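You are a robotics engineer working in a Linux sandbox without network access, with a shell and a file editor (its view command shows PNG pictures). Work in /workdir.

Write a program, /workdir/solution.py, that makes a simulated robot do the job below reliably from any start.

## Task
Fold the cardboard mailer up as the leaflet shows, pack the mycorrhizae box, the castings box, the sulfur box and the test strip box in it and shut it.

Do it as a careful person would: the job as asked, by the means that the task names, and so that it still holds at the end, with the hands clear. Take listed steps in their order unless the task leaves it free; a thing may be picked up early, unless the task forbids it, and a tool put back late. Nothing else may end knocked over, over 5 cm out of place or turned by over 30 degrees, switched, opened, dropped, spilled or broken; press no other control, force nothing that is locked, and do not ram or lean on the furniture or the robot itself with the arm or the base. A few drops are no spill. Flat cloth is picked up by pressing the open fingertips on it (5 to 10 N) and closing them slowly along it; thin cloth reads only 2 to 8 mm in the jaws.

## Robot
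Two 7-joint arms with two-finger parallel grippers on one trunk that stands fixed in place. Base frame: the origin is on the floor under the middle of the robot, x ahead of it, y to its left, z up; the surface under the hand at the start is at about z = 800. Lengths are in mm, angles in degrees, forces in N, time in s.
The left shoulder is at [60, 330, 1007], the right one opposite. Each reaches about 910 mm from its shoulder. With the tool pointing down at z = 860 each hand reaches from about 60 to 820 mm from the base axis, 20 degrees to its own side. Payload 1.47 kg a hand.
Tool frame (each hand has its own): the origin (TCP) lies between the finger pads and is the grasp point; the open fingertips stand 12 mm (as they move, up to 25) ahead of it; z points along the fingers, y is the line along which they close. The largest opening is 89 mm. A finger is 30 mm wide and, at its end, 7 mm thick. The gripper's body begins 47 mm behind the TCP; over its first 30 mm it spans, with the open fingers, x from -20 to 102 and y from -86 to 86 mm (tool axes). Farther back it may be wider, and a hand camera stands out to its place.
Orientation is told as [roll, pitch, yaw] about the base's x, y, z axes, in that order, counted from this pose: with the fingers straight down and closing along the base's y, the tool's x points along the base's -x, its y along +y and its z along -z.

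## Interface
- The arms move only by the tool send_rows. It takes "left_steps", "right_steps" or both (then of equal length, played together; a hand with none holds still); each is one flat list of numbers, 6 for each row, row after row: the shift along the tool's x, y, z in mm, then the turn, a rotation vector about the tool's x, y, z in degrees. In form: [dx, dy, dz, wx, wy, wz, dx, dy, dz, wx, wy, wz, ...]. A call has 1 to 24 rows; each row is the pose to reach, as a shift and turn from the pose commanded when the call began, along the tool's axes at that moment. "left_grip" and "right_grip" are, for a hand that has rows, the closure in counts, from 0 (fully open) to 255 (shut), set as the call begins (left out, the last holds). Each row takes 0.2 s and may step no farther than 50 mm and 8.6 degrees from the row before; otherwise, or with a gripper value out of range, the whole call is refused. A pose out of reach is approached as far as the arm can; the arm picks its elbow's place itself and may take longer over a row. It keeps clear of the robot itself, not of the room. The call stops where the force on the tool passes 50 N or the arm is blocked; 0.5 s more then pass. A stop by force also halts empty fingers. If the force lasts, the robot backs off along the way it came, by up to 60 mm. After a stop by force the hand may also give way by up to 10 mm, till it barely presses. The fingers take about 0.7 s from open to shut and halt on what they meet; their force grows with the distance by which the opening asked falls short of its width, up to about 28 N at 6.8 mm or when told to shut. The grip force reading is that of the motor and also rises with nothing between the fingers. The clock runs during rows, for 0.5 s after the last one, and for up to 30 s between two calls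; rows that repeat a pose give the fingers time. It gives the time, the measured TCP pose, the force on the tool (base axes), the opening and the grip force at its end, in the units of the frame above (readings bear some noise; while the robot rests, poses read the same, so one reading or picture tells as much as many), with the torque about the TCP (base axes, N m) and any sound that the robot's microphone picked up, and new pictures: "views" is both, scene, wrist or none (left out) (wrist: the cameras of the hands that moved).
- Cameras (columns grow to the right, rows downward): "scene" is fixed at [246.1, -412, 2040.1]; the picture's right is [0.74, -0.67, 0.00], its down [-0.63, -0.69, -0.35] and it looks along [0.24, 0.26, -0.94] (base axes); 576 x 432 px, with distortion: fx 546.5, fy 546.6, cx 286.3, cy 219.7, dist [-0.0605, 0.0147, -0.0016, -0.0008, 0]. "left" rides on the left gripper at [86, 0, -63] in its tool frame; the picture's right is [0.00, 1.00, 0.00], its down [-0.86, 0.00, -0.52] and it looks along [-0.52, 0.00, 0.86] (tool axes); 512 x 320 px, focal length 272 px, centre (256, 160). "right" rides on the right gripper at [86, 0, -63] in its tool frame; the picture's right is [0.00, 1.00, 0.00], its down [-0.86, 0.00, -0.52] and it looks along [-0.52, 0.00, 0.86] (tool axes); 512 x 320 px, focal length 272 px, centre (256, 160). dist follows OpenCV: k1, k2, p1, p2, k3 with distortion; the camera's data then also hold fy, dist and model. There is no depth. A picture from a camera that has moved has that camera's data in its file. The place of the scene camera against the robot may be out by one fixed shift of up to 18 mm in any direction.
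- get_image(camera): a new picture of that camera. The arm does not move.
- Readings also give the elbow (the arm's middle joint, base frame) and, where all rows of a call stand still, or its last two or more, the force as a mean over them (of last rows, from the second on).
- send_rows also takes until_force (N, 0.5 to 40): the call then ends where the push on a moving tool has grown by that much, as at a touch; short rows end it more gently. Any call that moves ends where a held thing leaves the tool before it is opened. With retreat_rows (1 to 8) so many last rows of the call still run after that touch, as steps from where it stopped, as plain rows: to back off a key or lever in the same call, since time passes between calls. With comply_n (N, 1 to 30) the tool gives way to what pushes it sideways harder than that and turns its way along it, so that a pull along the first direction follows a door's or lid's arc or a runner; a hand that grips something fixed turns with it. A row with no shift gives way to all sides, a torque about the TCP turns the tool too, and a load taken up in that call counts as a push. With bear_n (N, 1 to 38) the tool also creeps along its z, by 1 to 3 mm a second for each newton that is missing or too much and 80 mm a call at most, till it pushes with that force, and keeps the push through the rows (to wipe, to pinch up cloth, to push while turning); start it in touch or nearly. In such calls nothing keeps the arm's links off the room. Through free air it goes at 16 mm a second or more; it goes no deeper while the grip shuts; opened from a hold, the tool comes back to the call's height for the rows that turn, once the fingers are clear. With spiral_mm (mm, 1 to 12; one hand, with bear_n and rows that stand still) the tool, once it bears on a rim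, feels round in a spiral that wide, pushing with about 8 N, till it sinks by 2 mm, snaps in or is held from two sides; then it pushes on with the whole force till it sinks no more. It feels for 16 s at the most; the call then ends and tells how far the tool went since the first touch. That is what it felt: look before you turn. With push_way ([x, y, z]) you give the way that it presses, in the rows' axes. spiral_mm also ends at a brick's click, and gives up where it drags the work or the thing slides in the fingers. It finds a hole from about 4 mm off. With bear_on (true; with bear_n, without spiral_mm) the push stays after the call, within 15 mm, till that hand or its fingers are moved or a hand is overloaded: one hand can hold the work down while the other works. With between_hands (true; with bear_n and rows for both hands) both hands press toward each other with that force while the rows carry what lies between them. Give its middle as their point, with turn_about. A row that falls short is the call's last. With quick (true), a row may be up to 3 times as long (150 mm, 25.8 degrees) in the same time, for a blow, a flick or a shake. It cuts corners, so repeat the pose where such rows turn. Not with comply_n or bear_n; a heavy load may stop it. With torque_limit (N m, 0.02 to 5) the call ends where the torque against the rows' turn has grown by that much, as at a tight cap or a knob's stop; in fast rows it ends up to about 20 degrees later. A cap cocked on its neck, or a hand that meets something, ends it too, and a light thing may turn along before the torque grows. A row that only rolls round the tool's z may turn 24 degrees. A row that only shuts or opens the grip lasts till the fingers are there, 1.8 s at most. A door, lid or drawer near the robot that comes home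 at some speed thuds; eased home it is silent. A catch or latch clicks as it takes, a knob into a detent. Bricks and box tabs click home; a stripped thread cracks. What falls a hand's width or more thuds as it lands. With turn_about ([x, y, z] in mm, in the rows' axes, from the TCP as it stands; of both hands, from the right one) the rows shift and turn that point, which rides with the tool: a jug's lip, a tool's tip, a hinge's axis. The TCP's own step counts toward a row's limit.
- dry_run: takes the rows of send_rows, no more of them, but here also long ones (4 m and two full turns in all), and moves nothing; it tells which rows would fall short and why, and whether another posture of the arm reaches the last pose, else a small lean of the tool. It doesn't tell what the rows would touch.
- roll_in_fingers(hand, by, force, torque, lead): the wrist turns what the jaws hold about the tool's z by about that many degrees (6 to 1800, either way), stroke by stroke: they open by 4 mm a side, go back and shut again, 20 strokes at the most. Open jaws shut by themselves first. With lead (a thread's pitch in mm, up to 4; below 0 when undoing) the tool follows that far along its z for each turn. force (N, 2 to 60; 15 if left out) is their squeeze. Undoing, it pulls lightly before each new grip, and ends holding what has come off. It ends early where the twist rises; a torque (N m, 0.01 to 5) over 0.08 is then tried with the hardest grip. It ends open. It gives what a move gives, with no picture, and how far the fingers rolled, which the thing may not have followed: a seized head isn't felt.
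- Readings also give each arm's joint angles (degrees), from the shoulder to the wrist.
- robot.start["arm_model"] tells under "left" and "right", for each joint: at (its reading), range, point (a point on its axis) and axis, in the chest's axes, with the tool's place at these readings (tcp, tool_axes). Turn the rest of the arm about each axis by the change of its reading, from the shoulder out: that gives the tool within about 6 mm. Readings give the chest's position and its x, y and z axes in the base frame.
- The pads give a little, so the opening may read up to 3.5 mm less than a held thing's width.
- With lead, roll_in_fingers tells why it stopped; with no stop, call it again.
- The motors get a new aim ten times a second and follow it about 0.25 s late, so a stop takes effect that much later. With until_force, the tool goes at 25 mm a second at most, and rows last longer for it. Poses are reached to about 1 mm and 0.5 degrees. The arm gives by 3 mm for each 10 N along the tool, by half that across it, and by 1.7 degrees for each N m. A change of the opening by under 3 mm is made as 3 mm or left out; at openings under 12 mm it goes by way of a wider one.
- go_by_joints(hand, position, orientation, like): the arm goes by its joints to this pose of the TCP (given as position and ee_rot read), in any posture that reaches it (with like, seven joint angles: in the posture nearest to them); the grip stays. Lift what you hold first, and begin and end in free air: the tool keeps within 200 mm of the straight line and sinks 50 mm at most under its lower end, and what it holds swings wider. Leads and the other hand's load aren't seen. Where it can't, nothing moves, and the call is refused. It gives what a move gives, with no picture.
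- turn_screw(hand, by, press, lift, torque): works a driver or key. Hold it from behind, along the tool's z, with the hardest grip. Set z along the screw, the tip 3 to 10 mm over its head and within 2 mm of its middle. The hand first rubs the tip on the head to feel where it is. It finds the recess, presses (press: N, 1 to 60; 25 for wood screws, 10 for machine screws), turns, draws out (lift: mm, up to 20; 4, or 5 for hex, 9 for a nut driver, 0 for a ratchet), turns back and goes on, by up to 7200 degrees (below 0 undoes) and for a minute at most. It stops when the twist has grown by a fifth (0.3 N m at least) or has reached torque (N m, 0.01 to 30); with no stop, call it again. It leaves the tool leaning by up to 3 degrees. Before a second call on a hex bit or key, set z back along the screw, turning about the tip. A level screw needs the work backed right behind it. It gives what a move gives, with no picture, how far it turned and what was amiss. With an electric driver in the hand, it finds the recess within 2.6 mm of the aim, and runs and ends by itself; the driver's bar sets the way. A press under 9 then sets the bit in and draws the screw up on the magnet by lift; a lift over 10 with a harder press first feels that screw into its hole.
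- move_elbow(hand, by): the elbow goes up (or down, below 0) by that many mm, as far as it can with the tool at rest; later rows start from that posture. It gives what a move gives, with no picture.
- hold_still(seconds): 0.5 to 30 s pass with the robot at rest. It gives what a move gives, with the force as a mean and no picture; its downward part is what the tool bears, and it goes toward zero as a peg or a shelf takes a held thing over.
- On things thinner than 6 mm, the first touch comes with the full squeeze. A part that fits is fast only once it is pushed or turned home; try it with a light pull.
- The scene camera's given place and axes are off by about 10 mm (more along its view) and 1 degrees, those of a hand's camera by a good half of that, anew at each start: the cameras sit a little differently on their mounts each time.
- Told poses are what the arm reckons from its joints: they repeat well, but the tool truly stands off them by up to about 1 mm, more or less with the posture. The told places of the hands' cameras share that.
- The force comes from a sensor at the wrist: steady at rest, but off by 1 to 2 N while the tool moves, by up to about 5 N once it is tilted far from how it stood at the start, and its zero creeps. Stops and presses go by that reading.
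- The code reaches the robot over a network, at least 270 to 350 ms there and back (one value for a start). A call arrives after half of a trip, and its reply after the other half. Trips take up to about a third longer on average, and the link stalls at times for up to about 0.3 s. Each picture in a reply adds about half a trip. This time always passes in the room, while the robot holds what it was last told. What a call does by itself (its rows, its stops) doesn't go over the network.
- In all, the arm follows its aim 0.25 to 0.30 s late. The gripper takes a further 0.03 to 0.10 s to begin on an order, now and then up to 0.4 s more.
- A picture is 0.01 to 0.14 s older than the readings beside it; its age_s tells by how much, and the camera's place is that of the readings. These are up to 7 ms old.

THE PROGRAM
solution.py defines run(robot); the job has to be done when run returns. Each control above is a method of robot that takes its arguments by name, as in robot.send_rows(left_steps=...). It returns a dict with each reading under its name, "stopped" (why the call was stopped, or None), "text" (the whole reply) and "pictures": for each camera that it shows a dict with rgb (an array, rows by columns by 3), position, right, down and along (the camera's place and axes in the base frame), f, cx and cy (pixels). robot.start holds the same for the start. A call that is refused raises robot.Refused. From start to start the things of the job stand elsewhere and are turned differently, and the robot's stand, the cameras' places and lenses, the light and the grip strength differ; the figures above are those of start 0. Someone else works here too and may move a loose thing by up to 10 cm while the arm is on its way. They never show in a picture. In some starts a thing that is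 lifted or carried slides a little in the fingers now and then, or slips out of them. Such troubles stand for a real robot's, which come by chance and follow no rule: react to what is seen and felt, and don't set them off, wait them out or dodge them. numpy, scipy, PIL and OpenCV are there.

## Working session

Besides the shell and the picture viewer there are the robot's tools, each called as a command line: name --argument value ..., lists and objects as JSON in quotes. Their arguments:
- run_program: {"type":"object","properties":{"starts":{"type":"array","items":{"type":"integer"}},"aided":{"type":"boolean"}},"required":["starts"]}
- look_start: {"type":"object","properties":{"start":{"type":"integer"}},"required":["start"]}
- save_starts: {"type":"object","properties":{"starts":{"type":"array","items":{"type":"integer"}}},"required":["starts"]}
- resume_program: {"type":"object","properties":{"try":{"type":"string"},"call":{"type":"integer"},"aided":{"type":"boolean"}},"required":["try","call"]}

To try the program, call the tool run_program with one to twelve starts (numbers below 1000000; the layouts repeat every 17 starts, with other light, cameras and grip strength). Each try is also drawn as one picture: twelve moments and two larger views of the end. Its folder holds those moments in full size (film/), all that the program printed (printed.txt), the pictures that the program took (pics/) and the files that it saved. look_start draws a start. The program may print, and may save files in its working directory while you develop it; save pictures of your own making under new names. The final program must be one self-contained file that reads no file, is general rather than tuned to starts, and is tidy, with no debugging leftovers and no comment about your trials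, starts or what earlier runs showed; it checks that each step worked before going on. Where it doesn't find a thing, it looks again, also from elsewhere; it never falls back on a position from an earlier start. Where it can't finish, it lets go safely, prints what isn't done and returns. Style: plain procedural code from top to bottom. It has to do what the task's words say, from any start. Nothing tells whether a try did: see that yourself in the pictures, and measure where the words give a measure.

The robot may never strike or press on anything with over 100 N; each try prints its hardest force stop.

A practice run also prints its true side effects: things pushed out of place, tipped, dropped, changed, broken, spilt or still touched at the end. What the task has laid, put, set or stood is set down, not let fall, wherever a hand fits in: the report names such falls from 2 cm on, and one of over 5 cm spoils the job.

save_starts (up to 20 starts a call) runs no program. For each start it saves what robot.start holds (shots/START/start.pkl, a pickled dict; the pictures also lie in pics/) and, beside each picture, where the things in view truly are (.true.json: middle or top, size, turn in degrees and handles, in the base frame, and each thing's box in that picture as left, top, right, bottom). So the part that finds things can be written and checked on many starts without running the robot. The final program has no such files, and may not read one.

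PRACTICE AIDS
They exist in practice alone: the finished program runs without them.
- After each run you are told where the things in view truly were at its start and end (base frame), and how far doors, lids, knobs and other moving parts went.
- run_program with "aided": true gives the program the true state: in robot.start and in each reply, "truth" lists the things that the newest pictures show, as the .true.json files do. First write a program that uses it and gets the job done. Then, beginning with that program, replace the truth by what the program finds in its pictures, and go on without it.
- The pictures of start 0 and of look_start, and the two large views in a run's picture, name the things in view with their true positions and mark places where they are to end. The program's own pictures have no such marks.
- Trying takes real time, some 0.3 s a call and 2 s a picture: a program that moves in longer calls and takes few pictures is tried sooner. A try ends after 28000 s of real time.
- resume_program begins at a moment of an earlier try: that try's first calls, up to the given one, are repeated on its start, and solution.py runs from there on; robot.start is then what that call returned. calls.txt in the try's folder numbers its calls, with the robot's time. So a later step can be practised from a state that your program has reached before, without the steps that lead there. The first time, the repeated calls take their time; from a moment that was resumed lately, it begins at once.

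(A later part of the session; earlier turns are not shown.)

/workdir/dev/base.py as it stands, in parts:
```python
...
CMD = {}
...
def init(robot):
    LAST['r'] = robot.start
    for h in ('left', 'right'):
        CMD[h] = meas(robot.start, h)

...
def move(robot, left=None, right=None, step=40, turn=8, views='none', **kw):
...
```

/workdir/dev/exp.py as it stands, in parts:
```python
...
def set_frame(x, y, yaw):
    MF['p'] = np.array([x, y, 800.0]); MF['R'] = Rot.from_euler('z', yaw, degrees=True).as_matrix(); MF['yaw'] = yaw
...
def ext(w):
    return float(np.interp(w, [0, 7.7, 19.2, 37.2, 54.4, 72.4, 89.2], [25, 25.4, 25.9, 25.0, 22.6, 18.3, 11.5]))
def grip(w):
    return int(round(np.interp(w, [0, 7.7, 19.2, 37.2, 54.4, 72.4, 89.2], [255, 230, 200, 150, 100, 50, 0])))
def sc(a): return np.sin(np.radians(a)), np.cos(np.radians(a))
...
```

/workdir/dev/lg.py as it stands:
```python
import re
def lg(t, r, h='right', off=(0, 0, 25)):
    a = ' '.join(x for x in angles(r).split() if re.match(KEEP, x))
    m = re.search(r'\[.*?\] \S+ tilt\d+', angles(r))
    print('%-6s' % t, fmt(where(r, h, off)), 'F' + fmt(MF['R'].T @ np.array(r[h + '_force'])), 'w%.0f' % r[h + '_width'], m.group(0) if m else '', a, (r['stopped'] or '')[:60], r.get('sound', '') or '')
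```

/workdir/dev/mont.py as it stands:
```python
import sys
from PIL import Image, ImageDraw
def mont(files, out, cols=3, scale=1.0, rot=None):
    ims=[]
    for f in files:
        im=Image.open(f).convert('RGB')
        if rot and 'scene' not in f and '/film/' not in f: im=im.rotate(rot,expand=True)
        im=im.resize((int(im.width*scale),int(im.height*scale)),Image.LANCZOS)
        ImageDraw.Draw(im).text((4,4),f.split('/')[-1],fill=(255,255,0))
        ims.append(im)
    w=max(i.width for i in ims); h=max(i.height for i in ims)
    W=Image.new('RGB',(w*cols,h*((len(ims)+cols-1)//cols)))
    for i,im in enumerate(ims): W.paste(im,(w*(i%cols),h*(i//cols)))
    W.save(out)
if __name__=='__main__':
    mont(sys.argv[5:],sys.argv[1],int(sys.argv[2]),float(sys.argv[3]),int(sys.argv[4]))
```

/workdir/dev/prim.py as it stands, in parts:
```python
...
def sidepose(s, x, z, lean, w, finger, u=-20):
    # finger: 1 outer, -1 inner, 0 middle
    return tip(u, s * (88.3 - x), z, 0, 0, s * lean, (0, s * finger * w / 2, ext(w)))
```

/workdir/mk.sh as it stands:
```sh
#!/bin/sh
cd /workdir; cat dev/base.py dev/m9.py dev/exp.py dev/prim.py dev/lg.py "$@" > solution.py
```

resume_program --try "042_start9" --call 100 --aided true

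```text
start 9: the program ran to its end; ended at 333 s after 24 calls; force stops 0; side effects: kit box left front ear is still touched; kit box left back ear is still touched; picture: runs/043_start9/film.png
truly, at the start (base frame, mm): cardboard mailer middle [599.0, 67.0, 801.0], turned -100.0 degrees; mycorrhizae box middle [522.0, 305.0, 810.0], turned -31.0 degrees; cardboard mailer inside top [603.0, 66.0, 803.0], turned -100.0 degrees; castings box middle [617.0, 309.0, 810.0], turned -9.0 degrees; sulfur box middle [499.0, -262.0, 810.0], turned 16.0 degrees; test strip box middle [615.0, -255.0, 810.0], turned 11.0 degrees; cardboard mailer right front ear middle [505.0, -26.0, 801.0], turned to -0.0 degrees (shut 90.0, open 0.0); cardboard mailer right inner wall middle [569.0, -105.0, 801.0], turned to -0.0 degrees (shut 90.0, open 0.0); cardboard mailer right wall top middle [574.0, -76.0, 801.0], turned to -0.0 degrees (shut 90.0, open 0.0); cardboard mailer right outer wall middle [579.0, -47.0, 801.0], turned to -0.0 degrees (shut 90.0, open 0.0); cardboard mailer front wall middle [522.0, 80.0, 801.0], turned to 0.0 degrees (shut 90.0, open 0.0); cardboard mailer right back ear middle [656.0, -52.0, 801.0], turned to 0.0 degrees (shut 90.0, open 0.0); cardboard mailer back wall middle [676.0, 53.0, 801.0], turned to -0.0 degrees (shut 90.0, open 0.0); cardboard mailer left front ear middle [542.0, 185.0, 801.0], turned to -0.0 degrees (shut 90.0, open 0.0); cardboard mailer right lid wing middle [735.0, -55.0, 801.0], turned to 0.0 degrees (shut 90.0, open 0.0); cardboard mailer lid middle [751.0, 40.0, 801.0], turned to -0.0 degrees (shut 90.0, open 0.0)
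truly, at the end (base frame, mm): cardboard mailer middle [516.0, 27.0, 802.0], turned -87.0 degrees; mycorrhizae box middle [522.0, 305.0, 810.0], turned -31.0 degrees; cardboard mailer inside top [520.0, 27.0, 803.0], turned -87.0 degrees; castings box middle [617.0, 309.0, 810.0], turned -9.0 degrees; sulfur box middle [499.0, -262.0, 810.0], turned 16.0 degrees; test strip box middle [615.0, -255.0, 810.0], turned 11.0 degrees; cardboard mailer left front ear middle [484.0, 111.0, 826.0], turned to 90.2 degrees (shut 90.0, open 0.0); cardboard mailer left back ear middle [543.0, 113.0, 828.0], turned to 90.2 degrees (shut 90.0, open 0.0); cardboard mailer left outer wall middle [511.0, 142.0, 802.0], turned to 1.0 degrees (shut 90.0, open 0.0); cardboard mailer left wall top middle [509.0, 172.0, 802.0], turned to 0.0 degrees (shut 90.0, open 0.0); cardboard mailer right lid wing middle [576.0, -66.0, 905.0], turned to 0.1 degrees (shut 90.0, open 0.0); cardboard mailer right inner wall middle [521.0, -70.0, 860.0], turned to 64.7 degrees (shut 90.0, open 0.0); cardboard mailer left lid wing middle [564.0, 125.0, 905.0], turned to 10.2 degrees (shut 90.0, open 0.0); cardboard mailer left inner wall middle [508.0, 201.0, 803.0], turned to 0.0 degrees (shut 90.0, open 0.0); cardboard mailer front wall middle [466.0, 25.0, 828.0], turned to 92.4 degrees (shut 90.0, open 0.0); cardboard mailer back wall middle [569.0, 30.0, 828.0], turned to 87.3 degrees (shut 90.0, open 0.0)
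truly, parts that move: cardboard mailer right front ear turns from 90 (shut) to 0 (open) degrees: -0 at the start, -1.2 to 150.7 on the way, 89.4 at the end; cardboard mailer right inner wall turns from 90 (shut) to 0 (open) degrees: -0 at the start, -0 to 110.8 on the way, 64.7 at the end; cardboard mailer right wall top turns from 90 (shut) to 0 (open) degrees: -0 at the start, -0.3 to 76.2 on the way, 64.8 at the end; cardboard mailer right outer wall turns from 90 (shut) to 0 (open) degrees: -0 at the start, -0 to 90.5 on the way, 88.9 at the end; cardboard mailer front wall turns from 90 (shut) to 0 (open) degrees: 0 at the start, 0 to 134.9 on the way, 92.4 at the end; cardboard mailer right back ear turns from 90 (shut) to 0 (open) degrees: 0 at the start, -6.7 to 143.2 on the way, 90 at the end; cardboard mailer back wall turns from 90 (shut) to 0 (open) degrees: -0 at the start, -0 to 104.2 on the way, 87.3 at the end; cardboard mailer left front ear turns from 90 (shut) to 0 (open) degrees: -0 at the start, -1.2 to 151 on the way, 90.2 at the end
over   (2.4,88.2,9.5) F(0.2,-0.2,-0.2) w45 [517, 30, 801] 3 tilt0 B=74.2 F=80.1 lbe=83.7 lfe=83.2  
narrow (1.8,85.7,10.4) F(0.0,0.0,-0.2) w15 [517, 30, 801] 3 tilt0 B=74.2 F=80.1 lbe=83.7 lfe=83.2  
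raise  (1.6,84.6,21.7) F(0.0,0.2,-0.2) w15 [517, 29, 801] 3 tilt0 B=74.2 F=79.5 lbe=83.9 lfe=83.5  
shut   (1.5,84.8,21.4) F(0.0,0.2,-0.3) w3 [515, 28, 802] 3 tilt0 B=74.2 F=79.3 lbe=89.1 lfe=88.8  
down   (1.9,83.6,21.3) F(-4.2,1.4,12.4) w3 [516, 28, 802] 3 tilt0 B=74.3 F=79.4 lbe=90.8 lfe=90.5  
down   (2.0,82.2,20.2) F(-7.7,1.8,20.4) w3 [516, 28, 802] 3 tilt0 B=75.1 F=80.7 lbe=92.4 lfe=92.1  
down   (2.8,84.0,13.4) F(-4.2,1.1,14.1) w3 [516, 28, 802] 3 tilt0 B=82.8 F=88.9 lbe=90.4 lfe=90.3  
down   (2.8,83.4,10.1) F(-4.3,0.9,13.8) w3 [516, 27, 801] 3 tilt0 B=86.7 F=92.8 lbe=90.5 lfe=90.4  
sweep2 (-11.3,-88.8,67.7) F(-0.2,-1.0,0.3) w17 [516, 27, 801] 3 tilt0 rbe=89.4 rfe=89.4 riw=34.9 row=89.4 rwt=2.3  
roll   (-11.1,-77.0,64.1) F(-1.2,-3.2,6.0) w18 [516, 27, 801] 3 tilt0 rbe=90 rfe=89.8 riw=59.8 row=90.5 rwt=14.4  
roll   (-11.1,-76.7,60.6) F(-3.4,-7.0,9.3) w18 [516, 27, 801] 3 tilt0 rbe=90 rfe=89.9 riw=64.6 row=90.5 rwt=28.1  
roll   (-10.8,-76.1,57.1) F(-3.4,-5.4,11.8) w18 [516, 27, 801] 3 tilt0 rfe=89.9 riw=63.6 row=90.5 rwt=37.5  
roll   (-10.8,-76.5,56.9) F(1.8,5.0,6.6) w18 [516, 27, 801] 3 tilt0 rfe=89.7 riw=63.4 row=90.2 rwt=38.2  
roll   (-10.7,-77.9,56.4) F(-3.3,1.1,15.3) w18 [516, 27, 801] 3 tilt0 rfe=89.4 riw=59.7 row=88.8 rwt=42.9  
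roll   (-10.9,-77.0,48.9) F(-0.6,1.4,8.8) w18 [516, 27, 801] 3 tilt0 rfe=89.4 riw=68.4 row=88.8 rwt=68.3  
roll   (-11.4,-75.9,39.1) F(0.5,2.4,4.3) w17 [516, 27, 801] 3 tilt0 rfe=89.4 riw=78 row=88.6 rwt=76.2  
roll   (-11.8,-75.6,22.1) F(-0.2,0.4,2.3) w17 [516, 27, 801] 3 tilt0 rfe=89.4 riw=91.9 row=88.8 rwt=75.2  
close  (-11.5,-86.4,20.6) F(-0.1,-1.4,3.2) w12 [516, 27, 801] 3 tilt0 rfe=89.5 riw=105.3 row=89.6 rwt=70.5  
close  (-11.3,-87.2,20.6) F(-2.3,-3.3,4.3) w9 [516, 27, 801] 3 tilt0 rfe=89.5 riw=110.8 row=90 rwt=69.2  
open   (-11.3,-86.8,20.6) F(-0.7,0.6,0.1) w30 [516, 27, 801] 3 tilt0 rfe=89.4 riw=97.6 row=88.9 rwt=64.8  
up     (-12.2,-85.9,120.1) F(-0.0,-0.3,-0.5) w30 [516, 27, 802] 3 tilt0 B=87.2 F=92.4 riw=64.7
```

```bash
cd /workdir; tail -12 runs/043_start9/calls.txt; ls runs/043_start9/pics | tail; python3 dev/mont.py v/a.png 2 1.4 0 $(ls runs/043_start9/pics/*right.png | tail -4)
```

```text
113 310.6 s send_rows
114 311.9 s send_rows
115 313.1 s send_rows
116 314.7 s send_rows
117 316.0 s send_rows
118 317.2 s send_rows
119 319.1 s send_rows
120 321.1 s send_rows
121 323.1 s send_rows
122 329.3 s send_rows
123 331.4 s send_rows
124 332.8 s send_rows
150_scene.json
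150_scene.png
152_right.json
152_right.png
152_scene.json
152_scene.png
156_right.json
156_right.png
156_scene.json
156_scene.png
```

View /workdir/v/a.png

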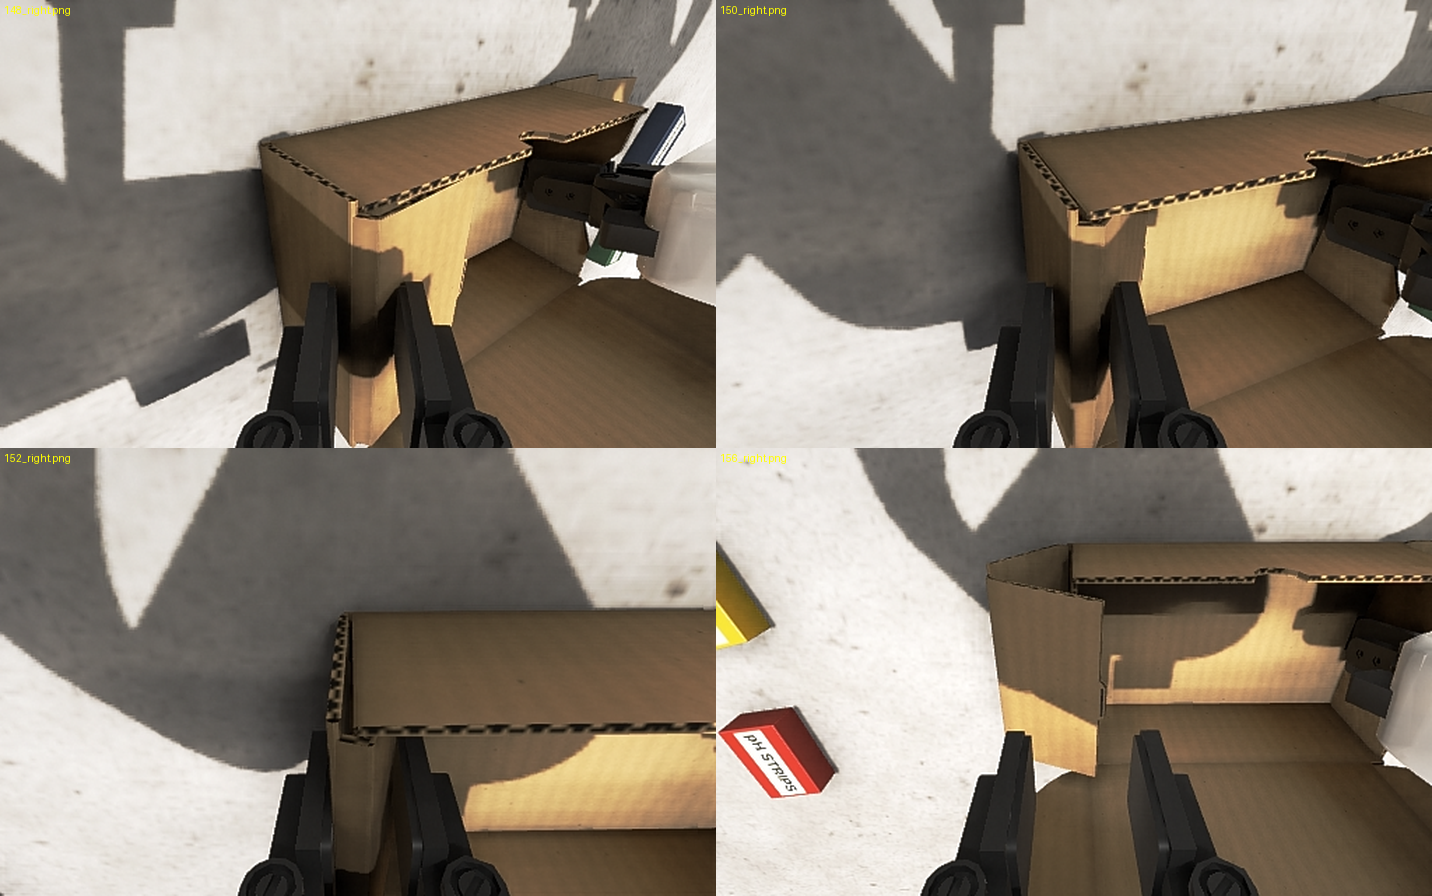

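```bash
cd /workdir; cat > dev/t1.py <<'EOF'
KEEP = 'B=|F=|row|rwt|riw|rfe|rbe'
def run(robot):
    init(robot); set_frame(516, 27.3, 2.7); s = -1; W = 'right'; U = -12
    lg('start', robot.start, W)
    r = move(robot, **{W: [sidepose(s, 3.3, 24, 0, 10, 0, U)] * 3, W + '_grip': 255}); lg('close', r, W)
    for z in (21, 18, 15, 12, 9, 6):
        r = move(robot, **{W: [sidepose(s, 3.3, z, 0, 10, 0, U)]}); lg('down', r, W)
    r = move(robot, **{W: [CMD[W]] * 3, W + '_grip': grip(30)}); lg('open', r, W)
    r = move(robot, **{W: sidepose(s, 3, 120, 0, 30, 0, U)}, views='both'); lg('up', r, W)
EOF
./mk.sh dev/t1.py
```

```text
(no output)
```

resume_program --try "043_start9" --call 120 --aided true

```text
start 9: the program ran to its end; ended at 334 s after 9 calls; force stops 0; side effects: kit box left front ear is still touched; kit box left back ear is still touched; picture: runs/044_start9/film.png
truly, at the start (base frame, mm): cardboard mailer middle [599.0, 67.0, 801.0], turned -100.0 degrees; mycorrhizae box middle [522.0, 305.0, 810.0], turned -31.0 degrees; cardboard mailer inside top [603.0, 66.0, 803.0], turned -100.0 degrees; castings box middle [617.0, 309.0, 810.0], turned -9.0 degrees; sulfur box middle [499.0, -262.0, 810.0], turned 16.0 degrees; test strip box middle [615.0, -255.0, 810.0], turned 11.0 degrees; cardboard mailer right front ear middle [505.0, -26.0, 801.0], turned to -0.0 degrees (shut 90.0, open 0.0); cardboard mailer right inner wall middle [569.0, -105.0, 801.0], turned to -0.0 degrees (shut 90.0, open 0.0); cardboard mailer right wall top middle [574.0, -76.0, 801.0], turned to -0.0 degrees (shut 90.0, open 0.0); cardboard mailer right outer wall middle [579.0, -47.0, 801.0], turned to -0.0 degrees (shut 90.0, open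 0.0); cardboard mailer front wall middle [522.0, 80.0, 801.0], turned to 0.0 degrees (shut 90.0, open 0.0); cardboard mailer right back ear middle [656.0, -52.0, 801.0], turned to 0.0 degrees (shut 90.0, open 0.0); cardboard mailer back wall middle [676.0, 53.0, 801.0], turned to -0.0 degrees (shut 90.0, open 0.0); cardboard mailer left front ear middle [542.0, 185.0, 801.0], turned to -0.0 degrees (shut 90.0, open 0.0); cardboard mailer right lid wing middle [735.0, -55.0, 801.0], turned to 0.0 degrees (shut 90.0, open 0.0); cardboard mailer lid middle [751.0, 40.0, 801.0], turned to -0.0 degrees (shut 90.0, open 0.0)
truly, at the end (base frame, mm): cardboard mailer middle [516.0, 27.0, 802.0], turned -88.0 degrees; mycorrhizae box middle [522.0, 305.0, 810.0], turned -31.0 degrees; cardboard mailer inside top [520.0, 27.0, 803.0], turned -88.0 degrees; castings box middle [617.0, 309.0, 810.0], turned -9.0 degrees; sulfur box middle [499.0, -262.0, 810.0], turned 16.0 degrees; test strip box middle [615.0, -255.0, 810.0], turned 11.0 degrees; cardboard mailer left front ear middle [484.0, 110.0, 826.0], turned to 89.9 degrees (shut 90.0, open 0.0); cardboard mailer left back ear middle [543.0, 113.0, 828.0], turned to 89.9 degrees (shut 90.0, open 0.0); cardboard mailer left outer wall middle [511.0, 141.0, 802.0], turned to 0.8 degrees (shut 90.0, open 0.0); cardboard mailer left wall top middle [510.0, 171.0, 802.0], turned to 0.0 degrees (shut 90.0, open 0.0); cardboard mailer right lid wing middle [576.0, -67.0, 905.0], turned to 0.1 degrees (shut 90.0, open 0.0); cardboard mailer right inner wall middle [520.0, -71.0, 860.0], turned to 65.2 degrees (shut 90.0, open 0.0); cardboard mailer left lid wing middle [564.0, 125.0, 905.0], turned to 10.2 degrees (shut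 90.0, open 0.0); cardboard mailer left inner wall middle [508.0, 200.0, 803.0], turned to 0.0 degrees (shut 90.0, open 0.0); cardboard mailer front wall middle [465.0, 24.0, 828.0], turned to 92.2 degrees (shut 90.0, open 0.0); cardboard mailer back wall middle [569.0, 29.0, 828.0], turned to 87.1 degrees (shut 90.0, open 0.0)
truly, parts that move: cardboard mailer right front ear turns from 90 (shut) to 0 (open) degrees: -0 at the start, -0 to 89.9 on the way, 89.4 at the end; cardboard mailer right inner wall turns from 90 (shut) to 0 (open) degrees: -0 at the start, -0 to 111 on the way, 65.2 at the end; cardboard mailer right wall top turns from 90 (shut) to 0 (open) degrees: -0 at the start, -0 to 76.2 on the way, 64.3 at the end; cardboard mailer right outer wall turns from 90 (shut) to 0 (open) degrees: -0 at the start, -0 to 90.5 on the way, 88.9 at the end; cardboard mailer front wall turns from 90 (shut) to 0 (open) degrees: 0 at the start, 0 to 92.8 on the way, 92.2 at the end; cardboard mailer right back ear turns from 90 (shut) to 0 (open) degrees: 0 at the start, 0 to 90 on the way, 89.3 at the end; cardboard mailer back wall turns from 90 (shut) to 0 (open) degrees: -0 at the start, -0 to 87.1 on the way, 87.1 at the end; cardboard mailer left front ear turns from 90 (shut) to 0 (open) degrees: -0 at the start, -0 to 92.1 on the way, 89.9 at the end
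start  (-10.6,-82.0,22.8) F(-0.2,0.4,2.3) w17 [516, 27, 801] 3 tilt0 rbe=89.3 rfe=89.4 riw=91.9 row=88.8 rwt=75.2  
close  (-11.3,-85.8,21.8) F(1.5,2.1,-0.2) w9 [515, 27, 802] 2 tilt0 rbe=89.5 rfe=89.5 riw=111 row=90 rwt=69.1  
down   (-11.4,-85.9,21.2) F(-0.9,-0.6,4.6) w9 [516, 27, 801] 2 tilt0 rbe=89.5 rfe=89.5 riw=110.9 row=90 rwt=69.2  
down   (-11.3,-86.0,21.2) F(-2.9,-1.8,9.5) w9 [516, 27, 801] 2 tilt0 rbe=89.5 rfe=89.5 riw=110.9 row=90 rwt=69.2  
down   (-11.2,-86.0,21.1) F(-5.5,-4.5,17.9) w9 [516, 27, 801] 2 tilt0 rbe=89.6 rfe=89.6 riw=111 row=90.1 rwt=69.1  
down   (-11.2,-85.9,21.1) F(-6.0,-5.0,22.4) w9 [516, 27, 801] 2 tilt0 rbe=89.6 rfe=89.6 riw=111 row=90.1 rwt=69.1  
down   (-11.2,-85.9,21.1) F(-8.3,-6.9,28.1) w9 [516, 27, 801] 2 tilt0 rbe=89.6 rfe=89.6 riw=111 row=90.1 rwt=69.1  
down   (-11.0,-85.8,21.0) F(-11.0,-9.0,34.9) w9 [516, 27, 801] 2 tilt0 rbe=89.6 rfe=89.6 riw=110.9 row=90.2 rwt=69.1  
open   (-11.3,-85.6,21.3) F(-0.3,0.7,0.1) w29 [516, 27, 802] 2 tilt0 rbe=89.3 rfe=89.4 riw=98 row=88.9 rwt=64.3  
up     (-11.7,-86.5,117.9) F(-0.2,0.1,-0.4) w29 [516, 27, 802] 2 tilt0 B=87.1 F=92.1 riw=65.2
```

```bash
cd /workdir; cat > dev/t1.py <<'EOF'
KEEP = 'B=|F=|row|rwt|riw|rfe|rbe'
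def run(robot):
    init(robot); set_frame(516, 27.3, 2.7); s = -1; W = 'right'; U = -10
    P = lambda x, z, l: sidepose(s, x, z, l, 0, 0, U)
    r = move(robot, **{W: [P(-58 * sc(a)[1] - 6 * sc(a)[0], 1.5 + 58 * sc(a)[0] - 1 * sc(a)[1], 40) for a in range(40, 95, 5)], W + '_grip': 255}, step=8, views='wrist'); lg('sweep2', r, W)
    for x, z, l in ((0, 61, 40), (4, 58, 40), (8, 55, 40), (11, 52, 40), (10, 50, 30), (8, 48, 20), (6, 47, 10), (4, 46, 0), (2, 46, -10)):
        r = move(robot, **{W: P(x, z, l)}, step=3, turn=5, views='wrist'); lg('roll', r, W)
        if r['stopped'] and 'held' not in r['stopped']: return
    r = robot.hold_still(seconds=5); lg('wait', r, W)
    r = move(robot, **{W: [P(2, 58, 0), P(-20, 75, 10), P(-40, 110, 20)]}, step=5, views='both'); lg('up', r, W)
EOF
./mk.sh dev/t1.py
```

```text
(no output)
```

resume_program --try "043_start9" --call 111 --aided true

```text
start 9: the program ran to its end; ended at 334 s after 12 calls; force stops 0; side effects: kit box left front ear is still touched; kit box left back ear is still touched; picture: runs/045_start9/film.png
truly, at the start (base frame, mm): cardboard mailer middle [599.0, 67.0, 801.0], turned -100.0 degrees; mycorrhizae box middle [522.0, 305.0, 810.0], turned -31.0 degrees; cardboard mailer inside top [603.0, 66.0, 803.0], turned -100.0 degrees; castings box middle [617.0, 309.0, 810.0], turned -9.0 degrees; sulfur box middle [499.0, -262.0, 810.0], turned 16.0 degrees; test strip box middle [615.0, -255.0, 810.0], turned 11.0 degrees; cardboard mailer right front ear middle [505.0, -26.0, 801.0], turned to -0.0 degrees (shut 90.0, open 0.0); cardboard mailer right inner wall middle [569.0, -105.0, 801.0], turned to -0.0 degrees (shut 90.0, open 0.0); cardboard mailer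 right wall top middle [574.0, -76.0, 801.0], turned to -0.0 degrees (shut 90.0, open 0.0); cardboard mailer right outer wall middle [579.0, -47.0, 801.0], turned to -0.0 degrees (shut 90.0, open 0.0); cardboard mailer front wall middle [522.0, 80.0, 801.0], turned to 0.0 degrees (shut 90.0, open 0.0); cardboard mailer right back ear middle [656.0, -52.0, 801.0], turned to 0.0 degrees (shut 90.0, open 0.0); cardboard mailer back wall middle [676.0, 53.0, 801.0], turned to -0.0 degrees (shut 90.0, open 0.0); cardboard mailer left front ear middle [542.0, 185.0, 801.0], turned to -0.0 degrees (shut 90.0, open 0.0); cardboard mailer right lid wing middle [735.0, -55.0, 801.0], turned to 0.0 degrees (shut 90.0, open 0.0); cardboard mailer lid middle [751.0, 40.0, 801.0], turned to -0.0 degrees (shut 90.0, open 0.0)
truly, at the end (base frame, mm): cardboard mailer middle [516.0, 28.0, 801.0], turned -87.0 degrees; mycorrhizae box middle [522.0, 305.0, 810.0], turned -31.0 degrees; cardboard mailer inside top [520.0, 28.0, 803.0], turned -87.0 degrees; castings box middle [617.0, 309.0, 810.0], turned -9.0 degrees; test strip box middle [615.0, -255.0, 810.0], turned 11.0 degrees; cardboard mailer left front ear middle [484.0, 111.0, 825.0], turned to 90.3 degrees (shut 90.0, open 0.0); cardboard mailer left back ear middle [542.0, 114.0, 828.0], turned to 90.3 degrees (shut 90.0, open 0.0); cardboard mailer left outer wall middle [511.0, 143.0, 802.0], turned to 1.3 degrees (shut 90.0, open 0.0); cardboard mailer left wall top middle [509.0, 172.0, 803.0], turned to 0.0 degrees (shut 90.0, open 0.0); cardboard mailer right inner wall middle [521.0, -78.0, 871.0], turned to 33.8 degrees (shut 90.0, open 0.0); cardboard mailer right lid wing middle [576.0, -66.0, 905.0], turned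 to 0.1 degrees (shut 90.0, open 0.0); cardboard mailer left lid wing middle [564.0, 126.0, 905.0], turned to 10.2 degrees (shut 90.0, open 0.0); cardboard mailer right wall top middle [522.0, -93.0, 847.0], turned to 39.7 degrees (shut 90.0, open 0.0); cardboard mailer left inner wall middle [508.0, 201.0, 803.0], turned to 0.0 degrees (shut 90.0, open 0.0); cardboard mailer front wall middle [466.0, 25.0, 828.0], turned to 92.8 degrees (shut 90.0, open 0.0); cardboard mailer back wall middle [569.0, 30.0, 828.0], turned to 87.4 degrees (shut 90.0, open 0.0)
truly, parts that move: cardboard mailer right front ear turns from 90 (shut) to 0 (open) degrees: -0 at the start, -0 to 90.1 on the way, 89.5 at the end; cardboard mailer right inner wall turns from 90 (shut) to 0 (open) degrees: -0 at the start, -0 to 39.8 on the way, 33.8 at the end; cardboard mailer right wall top turns from 90 (shut) to 0 (open) degrees: -0 at the start, -0 to 70.1 on the way, 39.7 at the end; cardboard mailer right outer wall turns from 90 (shut) to 0 (open) degrees: -0 at the start, -0 to 90.6 on the way, 89.8 at the end; cardboard mailer front wall turns from 90 (shut) to 0 (open) degrees: 0 at the start, 0 to 92.8 on the way, 92.8 at the end; cardboard mailer right back ear turns from 90 (shut) to 0 (open) degrees: 0 at the start, 0 to 90.3 on the way, 89.5 at the end; cardboard mailer back wall turns from 90 (shut) to 0 (open) degrees: -0 at the start, -0 to 87.4 on the way, 87.4 at the end; cardboard mailer left front ear turns from 90 (shut) to 0 (open) degrees: -0 at the start, -0 to 92.1 on the way, 90.3 at the end
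sweep2 (-9.2,-94.1,60.2) F(0.2,-1.3,1.2) w0 [516, 27, 801] 3 tilt0 rbe=89 rfe=89.3 riw=34.7 row=86.7 rwt=1.4  
roll   (-9.5,-88.9,61.8) F(-0.2,-3.1,0.3) w0 [516, 27, 802] 3 tilt0 rbe=89.7 rfe=89.6 riw=34.7 row=90.2 rwt=4.9  
roll   (-9.4,-86.7,61.2) F(-2.5,-7.6,5.6) w0 [516, 27, 801] 3 tilt0 rbe=90.1 rfe=89.8 riw=39.8 row=90.5 rwt=12  
roll   (-9.0,-84.2,60.1) F(-5.2,-11.0,10.0) w0 [516, 28, 801] 3 tilt0 rbe=90.2 rfe=89.9 riw=37.8 row=90.6 rwt=28.7  
roll   (-9.1,-81.5,58.3) F(-7.4,-12.6,13.4) w0 [516, 28, 801] 3 tilt0 rbe=90.3 rfe=89.9 riw=34.4 row=90.6 rwt=60.6  
roll   (-9.1,-81.0,57.9) F(-6.7,-10.0,15.5) w0 [516, 28, 801] 3 tilt0 rbe=90.3 rfe=90 riw=30.5 row=90.5 rwt=64  
roll   (-8.9,-81.0,57.4) F(-6.6,-8.7,18.5) w0 [516, 28, 801] 3 tilt0 rbe=90.3 rfe=90.1 riw=29.9 row=90.5 rwt=64.8  
roll   (-8.5,-81.1,57.3) F(-5.1,-5.7,18.7) w0 [516, 28, 801] 3 tilt0 F=92.6 rbe=90 rfe=90.1 riw=28.8 row=90.5 rwt=65.9  
roll   (-8.6,-81.6,57.5) F(-4.3,-3.1,17.8) w0 [516, 28, 801] 3 tilt0 F=92.5 rbe=89.9 rfe=89.8 riw=28.8 row=90.4 rwt=66.2  
roll   (-8.6,-81.8,57.6) F(-2.6,-0.1,17.9) w0 [516, 28, 801] 3 tilt0 rbe=89.7 rfe=89.7 riw=28.8 row=90.3 rwt=66.9  
wait   (-8.5,-82.1,57.1) F(-1.8,-0.1,17.0) w0 [516, 28, 801] 3 tilt0 rbe=89.5 rfe=89.5 riw=31.4 row=89.8 rwt=70.1  
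up     (-9.3,-128.0,111.1) F(-0.0,-0.2,-0.4) w0 [516, 28, 801] 3 tilt0 B=87.4 F=92.8 riw=33.8 rwt=39.7
```

```bash
cd /workdir; cat > dev/t1.py <<'EOF'
KEEP = 'B=|F=|row|rwt|riw|rfe|rbe'
def run(robot):
    init(robot); set_frame(516, 27.3, 2.7); s = -1; W = 'right'; U = -10
    P = lambda x, z, l: sidepose(s, x, z, l, 0, 0, U)
    r = move(robot, **{W: [P(-58 * sc(a)[1] - 6 * sc(a)[0], 1.5 + 58 * sc(a)[0] - 1 * sc(a)[1], 40) for a in range(40, 95, 5)], W + '_grip': 255}, step=8); lg('sweep2', r, W)
    for x, z, l in ((8, 55, 40), (11, 52, 40), (8, 48, 20), (4, 46, 0), (4, 43, 0), (4, 40, 0), (4, 37, 0), (4, 34, 0), (2, 34, -10)):
        r = move(robot, **{W: P(x, z, l)}, step=3, turn=5, views='wrist'); lg('roll', r, W)
        if r['stopped'] and 'held' not in r['stopped']: return
    r = robot.hold_still(seconds=5); lg('wait', r, W)
    r = move(robot, **{W: [P(2, 58, 0), P(-20, 75, 10), P(-40, 110, 20)]}, step=5, views='both'); lg('up', r, W)
EOF
./mk.sh dev/t1.py
```

```text
(no output)
```

resume_program --try "043_start9" --call 111 --aided true

```text
start 9: the program ran to its end; ended at 333 s after 12 calls; force stops 0; side effects: kit box left front ear is still touched; kit box left back ear is still touched; picture: runs/046_start9/film.png
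truly, at the start (base frame, mm): cardboard mailer middle [599.0, 67.0, 801.0], turned -100.0 degrees; mycorrhizae box middle [522.0, 305.0, 810.0], turned -31.0 degrees; cardboard mailer inside top [603.0, 66.0, 803.0], turned -100.0 degrees; castings box middle [617.0, 309.0, 810.0], turned -9.0 degrees; sulfur box middle [499.0, -262.0, 810.0], turned 16.0 degrees; test strip box middle [615.0, -255.0, 810.0], turned 11.0 degrees; cardboard mailer right front ear middle [505.0, -26.0, 801.0], turned to -0.0 degrees (shut 90.0, open 0.0); cardboard mailer right inner wall middle [569.0, -105.0, 801.0], turned to -0.0 degrees (shut 90.0, open 0.0); cardboard mailer right wall top middle [574.0, -76.0, 801.0], turned to -0.0 degrees (shut 90.0, open 0.0); cardboard mailer right outer wall middle [579.0, -47.0, 801.0], turned to -0.0 degrees (shut 90.0, open 0.0); cardboard mailer front wall middle [522.0, 80.0, 801.0], turned to 0.0 degrees (shut 90.0, open 0.0); cardboard mailer right back ear middle [656.0, -52.0, 801.0], turned to 0.0 degrees (shut 90.0, open 0.0); cardboard mailer back wall middle [676.0, 53.0, 801.0], turned to -0.0 degrees (shut 90.0, open 0.0); cardboard mailer left front ear middle [542.0, 185.0, 801.0], turned to -0.0 degrees (shut 90.0, open 0.0); cardboard mailer right lid wing middle [735.0, -55.0, 801.0], turned to 0.0 degrees (shut 90.0, open 0.0); cardboard mailer lid middle [751.0, 40.0, 801.0], turned to -0.0 degrees (shut 90.0, open 0.0)
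truly, at the end (base frame, mm): cardboard mailer middle [517.0, 28.0, 801.0], turned -87.0 degrees; mycorrhizae box middle [522.0, 305.0, 810.0], turned -31.0 degrees; cardboard mailer inside top [521.0, 29.0, 803.0], turned -87.0 degrees; castings box middle [617.0, 309.0, 810.0], turned -9.0 degrees; test strip box middle [615.0, -255.0, 810.0], turned 11.0 degrees; cardboard mailer left front ear middle [484.0, 112.0, 825.0], turned to 90.4 degrees (shut 90.0, open 0.0); cardboard mailer left back ear middle [543.0, 114.0, 827.0], turned to 90.5 degrees (shut 90.0, open 0.0); cardboard mailer left outer wall middle [511.0, 143.0, 802.0], turned to 1.3 degrees (shut 90.0, open 0.0); cardboard mailer left wall top middle [509.0, 173.0, 803.0], turned to 0.0 degrees (shut 90.0, open 0.0); cardboard mailer right inner wall middle [522.0, -76.0, 870.0], turned to 33.3 degrees (shut 90.0, open 0.0); cardboard mailer right lid wing middle [576.0, -65.0, 905.0], turned to 0.1 degrees (shut 90.0, open 0.0); cardboard mailer left lid wing middle [564.0, 127.0, 905.0], turned to 10.2 degrees (shut 90.0, open 0.0); cardboard mailer right wall top middle [523.0, -92.0, 847.0], turned to 42.5 degrees (shut 90.0, open 0.0); cardboard mailer left inner wall middle [508.0, 202.0, 803.0], turned to 0.0 degrees (shut 90.0, open 0.0); cardboard mailer front wall middle [466.0, 26.0, 828.0], turned to 92.8 degrees (shut 90.0, open 0.0); cardboard mailer back wall middle [569.0, 31.0, 828.0], turned to 87.5 degrees (shut 90.0, open 0.0)
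truly, parts that move: cardboard mailer right front ear turns from 90 (shut) to 0 (open) degrees: -0 at the start, -0 to 90.1 on the way, 89.4 at the end; cardboard mailer right inner wall turns from 90 (shut) to 0 (open) degrees: -0 at the start, -0 to 34.7 on the way, 33.3 at the end; cardboard mailer right wall top turns from 90 (shut) to 0 (open) degrees: -0 at the start, -0 to 74.8 on the way, 42.5 at the end; cardboard mailer right outer wall turns from 90 (shut) to 0 (open) degrees: -0 at the start, -0 to 90.6 on the way, 89.2 at the end; cardboard mailer front wall turns from 90 (shut) to 0 (open) degrees: 0 at the start, 0 to 92.8 on the way, 92.8 at the end; cardboard mailer right back ear turns from 90 (shut) to 0 (open) degrees: 0 at the start, 0 to 91.4 on the way, 89.4 at the end; cardboard mailer back wall turns from 90 (shut) to 0 (open) degrees: -0 at the start, -0 to 87.5 on the way, 87.5 at the end; cardboard mailer left front ear turns from 90 (shut) to 0 (open) degrees: -0 at the start, -0 to 90.4 on the way, 90.4 at the end
sweep2 (-9.2,-94.1,60.2) F(0.2,-1.3,1.2) w0 [516, 27, 801] 3 tilt0 rbe=89 rfe=89.3 riw=34.7 row=86.7 rwt=1.4  
roll   (-9.0,-85.3,58.6) F(-3.6,-10.9,9.1) w0 [516, 28, 801] 3 tilt0 rbe=90.4 rfe=90 riw=34.7 row=90.6 rwt=34.1  
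roll   (-8.4,-83.7,57.7) F(-5.5,-14.0,12.2) w0 [516, 28, 801] 3 tilt0 rbe=91.2 rfe=90 riw=34.7 row=90.6 rwt=49.9  
roll   (-8.0,-82.7,56.9) F(-6.0,-8.2,18.0) w0 [516, 28, 801] 3 tilt0 rbe=91.4 rfe=90.1 riw=30.3 row=90.5 rwt=64.3  
roll   (-7.7,-83.3,57.1) F(-4.6,-5.3,19.2) w0 [516, 28, 801] 3 tilt0 rbe=90 rfe=90 riw=28.8 row=90.5 rwt=65.9  
roll   (-7.7,-83.3,56.9) F(-4.2,-6.8,24.0) w0 [516, 28, 801] 3 tilt0 rbe=89.9 rfe=89.9 riw=28.1 row=90.4 rwt=66.7  
roll   (-7.7,-83.2,56.8) F(-6.6,-7.6,29.7) w0 [516, 28, 801] 3 tilt0 rbe=89.8 rfe=89.7 riw=27 row=90.3 rwt=67.9  
roll   (-7.6,-83.2,56.6) F(-8.8,-10.4,35.7) w0 [516, 28, 801] 3 tilt0 rbe=89.7 rfe=89.6 riw=25.7 row=90.2 rwt=69.3  
roll   (-7.5,-83.1,56.9) F(-11.4,-11.7,42.0) w0 [516, 28, 801] 3 tilt0 rbe=89.6 rfe=89.5 riw=25 row=90 rwt=70.5  
roll   (-7.5,-83.5,56.8) F(-9.5,-8.3,40.5) w0 [516, 28, 801] 3 tilt0 rbe=89.5 rfe=89.5 riw=24.9 row=89.9 rwt=71.4  
wait   (-7.2,-83.7,56.4) F(-9.1,-8.6,39.8) w0 [517, 28, 801] 3 tilt0 rbe=89.4 rfe=89.4 riw=29.9 row=89.2 rwt=74.8  
up     (-9.9,-128.0,110.6) F(0.1,-0.1,-0.5) w0 [517, 28, 801] 3 tilt0 B=87.5 F=92.8 riw=33.3 rwt=42.5
```

```bash
cd /workdir; sed -i 's/(4, 40, 0), (4, 37, 0), (4, 34, 0), (2, 34, -10))/(4, 40, 0), (4, 37, 0), (2, 37, -10))/' dev/t1.py; ./mk.sh dev/t1.py
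```

```text
(no output)
```

resume_program --try "043_start9" --call 110 --aided true

```text
start 9: the program ran to its end; ended at 332 s after 11 calls; force stops 0; side effects: kit box left front ear is still touched; kit box left back ear is still touched; picture: runs/047_start9/film.png
truly, at the start (base frame, mm): cardboard mailer middle [599.0, 67.0, 801.0], turned -100.0 degrees; mycorrhizae box middle [522.0, 305.0, 810.0], turned -31.0 degrees; cardboard mailer inside top [603.0, 66.0, 803.0], turned -100.0 degrees; castings box middle [617.0, 309.0, 810.0], turned -9.0 degrees; sulfur box middle [499.0, -262.0, 810.0], turned 16.0 degrees; test strip box middle [615.0, -255.0, 810.0], turned 11.0 degrees; cardboard mailer right front ear middle [505.0, -26.0, 801.0], turned to -0.0 degrees (shut 90.0, open 0.0); cardboard mailer right inner wall middle [569.0, -105.0, 801.0], turned to -0.0 degrees (shut 90.0, open 0.0); cardboard mailer right wall top middle [574.0, -76.0, 801.0], turned to -0.0 degrees (shut 90.0, open 0.0); cardboard mailer right outer wall middle [579.0, -47.0, 801.0], turned to -0.0 degrees (shut 90.0, open 0.0); cardboard mailer front wall middle [522.0, 80.0, 801.0], turned to 0.0 degrees (shut 90.0, open 0.0); cardboard mailer right back ear middle [656.0, -52.0, 801.0], turned to 0.0 degrees (shut 90.0, open 0.0); cardboard mailer back wall middle [676.0, 53.0, 801.0], turned to -0.0 degrees (shut 90.0, open 0.0); cardboard mailer left front ear middle [542.0, 185.0, 801.0], turned to -0.0 degrees (shut 90.0, open 0.0); cardboard mailer right lid wing middle [735.0, -55.0, 801.0], turned to 0.0 degrees (shut 90.0, open 0.0); cardboard mailer lid middle [751.0, 40.0, 801.0], turned to -0.0 degrees (shut 90.0, open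 0.0)
truly, at the end (base frame, mm): cardboard mailer middle [517.0, 29.0, 802.0], turned -87.0 degrees; mycorrhizae box middle [522.0, 305.0, 810.0], turned -31.0 degrees; cardboard mailer inside top [521.0, 29.0, 803.0], turned -87.0 degrees; castings box middle [617.0, 309.0, 810.0], turned -9.0 degrees; test strip box middle [615.0, -255.0, 810.0], turned 11.0 degrees; cardboard mailer left front ear middle [484.0, 112.0, 826.0], turned to 90.5 degrees (shut 90.0, open 0.0); cardboard mailer left back ear middle [544.0, 115.0, 828.0], turned to 90.5 degrees (shut 90.0, open 0.0); cardboard mailer left outer wall middle [511.0, 144.0, 802.0], turned to 0.2 degrees (shut 90.0, open 0.0); cardboard mailer left wall top middle [509.0, 174.0, 802.0], turned to 0.0 degrees (shut 90.0, open 0.0); cardboard mailer right inner wall middle [522.0, -69.0, 865.0], turned to 34.9 degrees (shut 90.0, open 0.0); cardboard mailer right lid wing middle [580.0, -64.0, 905.0], turned to 0.1 degrees (shut 90.0, open 0.0); cardboard mailer left lid wing middle [567.0, 127.0, 905.0], turned to 10.2 degrees (shut 90.0, open 0.0); cardboard mailer right wall top middle [523.0, -91.0, 847.0], turned to 56.2 degrees (shut 90.0, open 0.0); cardboard mailer left inner wall middle [508.0, 203.0, 802.0], turned to 0.0 degrees (shut 90.0, open 0.0); cardboard mailer front wall middle [466.0, 26.0, 828.0], turned to 91.6 degrees (shut 90.0, open 0.0); cardboard mailer back wall middle [570.0, 32.0, 828.0], turned to 85.5 degrees (shut 90.0, open 0.0)
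truly, parts that move: cardboard mailer right front ear turns from 90 (shut) to 0 (open) degrees: -0 at the start, -0 to 115.9 on the way, 92.2 at the end; cardboard mailer right inner wall turns from 90 (shut) to 0 (open) degrees: -0 at the start, -0 to 34.9 on the way, 34.9 at the end; cardboard mailer right wall top turns from 90 (shut) to 0 (open) degrees: -0 at the start, -0 to 96.3 on the way, 56.2 at the end; cardboard mailer right outer wall turns from 90 (shut) to 0 (open) degrees: -0 at the start, -0 to 91.5 on the way, 90.5 at the end; cardboard mailer front wall turns from 90 (shut) to 0 (open) degrees: 0 at the start, 0 to 91.6 on the way, 91.6 at the end; cardboard mailer right back ear turns from 90 (shut) to 0 (open) degrees: 0 at the start, 0 to 103 on the way, 90.1 at the end; cardboard mailer back wall turns from 90 (shut) to 0 (open) degrees: -0 at the start, -0 to 85.5 on the way, 85.5 at the end; cardboard mailer left front ear turns from 90 (shut) to 0 (open) degrees: -0 at the start, -0 to 92.1 on the way, 90.5 at the end
sweep2 (-9.2,-94.1,60.3) F(0.1,-1.1,0.1) w0 [516, 27, 802] 3 tilt0 rbe=88.9 rfe=89.2 riw=34.7 row=86.8 rwt=1.4  
roll   (-8.0,-85.9,58.4) F(-3.3,-12.1,7.7) w0 [516, 28, 801] 3 tilt0 rbe=101.5 rfe=112.4 riw=34.7 row=91.3 rwt=20.4  
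roll   (-7.9,-83.3,57.7) F(-4.9,-13.7,11.0) w0 [516, 29, 801] 3 tilt0 rbe=103 rfe=115.9 riw=34.7 row=91.5 rwt=43.9  
roll   (-7.5,-82.0,56.4) F(-3.4,-7.7,15.7) w0 [517, 29, 801] 3 tilt0 rbe=102.2 rfe=113.6 riw=34.7 row=91.3 rwt=67.7  
roll   (-7.1,-81.9,54.9) F(-1.0,-1.3,13.2) w0 [517, 29, 801] 3 tilt0 F=90.7 rbe=92.2 rfe=94.9 riw=34.7 row=90.6 rwt=87.5  
roll   (-7.1,-81.8,54.6) F(-3.1,-3.6,18.9) w0 [517, 29, 801] 3 tilt0 F=90.7 rbe=91.8 rfe=93.8 riw=34.7 row=90.6 rwt=91.5  
roll   (-7.1,-81.8,54.5) F(-5.6,-5.7,25.6) w0 [517, 29, 801] 3 tilt0 F=90.7 rbe=91.9 rfe=93.8 riw=34.7 row=90.7 rwt=91.9  
roll   (-7.1,-81.7,54.4) F(-8.0,-7.7,31.7) w0 [517, 29, 801] 3 tilt0 F=90.8 rbe=91.9 rfe=93.8 riw=34.7 row=90.7 rwt=92.4  
roll   (-7.2,-82.0,54.7) F(-4.3,-3.7,29.2) w0 [517, 29, 801] 3 tilt0 rbe=91.6 rfe=93.4 riw=34.7 row=90.6 rwt=93.6  
wait   (-7.1,-82.1,54.4) F(-4.4,-3.4,28.9) w0 [517, 29, 801] 3 tilt0 rbe=90.1 rfe=92.2 riw=34.7 row=90.5 rwt=96.3  
up     (-9.0,-127.9,110.8) F(0.1,0.1,-0.4) w0 [517, 29, 802] 3 tilt0 B=85.5 F=91.6 riw=34.9 rwt=56.2
```

```bash
cd /workdir; tail -3 runs/047_start9/calls.txt; cat > dev/t1.py <<'EOF'
KEEP = 'B=|F=|row|rwt|riw|rfe|rbe'
def run(robot):
    init(robot); set_frame(517, 29, 2.7); s = -1; W = 'right'; U = -12
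    w = 30; oa = (0, s * w / 2, ext(w))
    P = lambda x, z, l, w=30: sidepose(s, x, z, l, w, 1, U)
    def A(a, r=47): 
        sn, c = sc(a); return P(-r * c - 1.5 * sn, 1.5 + r * sn - 1.5 * c, 30)
    r = move(robot, **{W: [P(-85, 90, 30), P(-52, 34, 30)], W + '_grip': grip(w)}, step=15, views='wrist'); lg('near', r, W, oa)
    for aa in ((40, 50, 60), (70, 80, 90)):
        r = move(robot, **{W: [A(a) for a in aa]}, step=5, views='wrist'); lg('sweep', r, W, oa)
    for x, z, l in ((-1.5, 47, 15), (-1.5, 45, 0), (-1.5, 36, 0)):
        r = move(robot, **{W: P(x, z, l)}, step=3, turn=5); lg('roll', r, W, oa)
    for w, z in ((22, 33), (16, 30), (12, 27), (0, 27)):
        r = move(robot, **{W: [P(-1.5, z, 0, max(w, 9.7))] * 3, W + '_grip': grip(w)}); lg('close', r, W)
    r = move(robot, **{W: [CMD[W]] * 3, W + '_grip': grip(30)}); lg('open', r, W)
    r = move(robot, **{W: sidepose(s, 3, 120, 0, 30, 0, U)}, views='both'); lg('up', r, W)
EOF
./mk.sh dev/t1.py
```

```text
119 320.6 s send_rows
120 326.5 s hold_still
121 331.6 s send_rows
```

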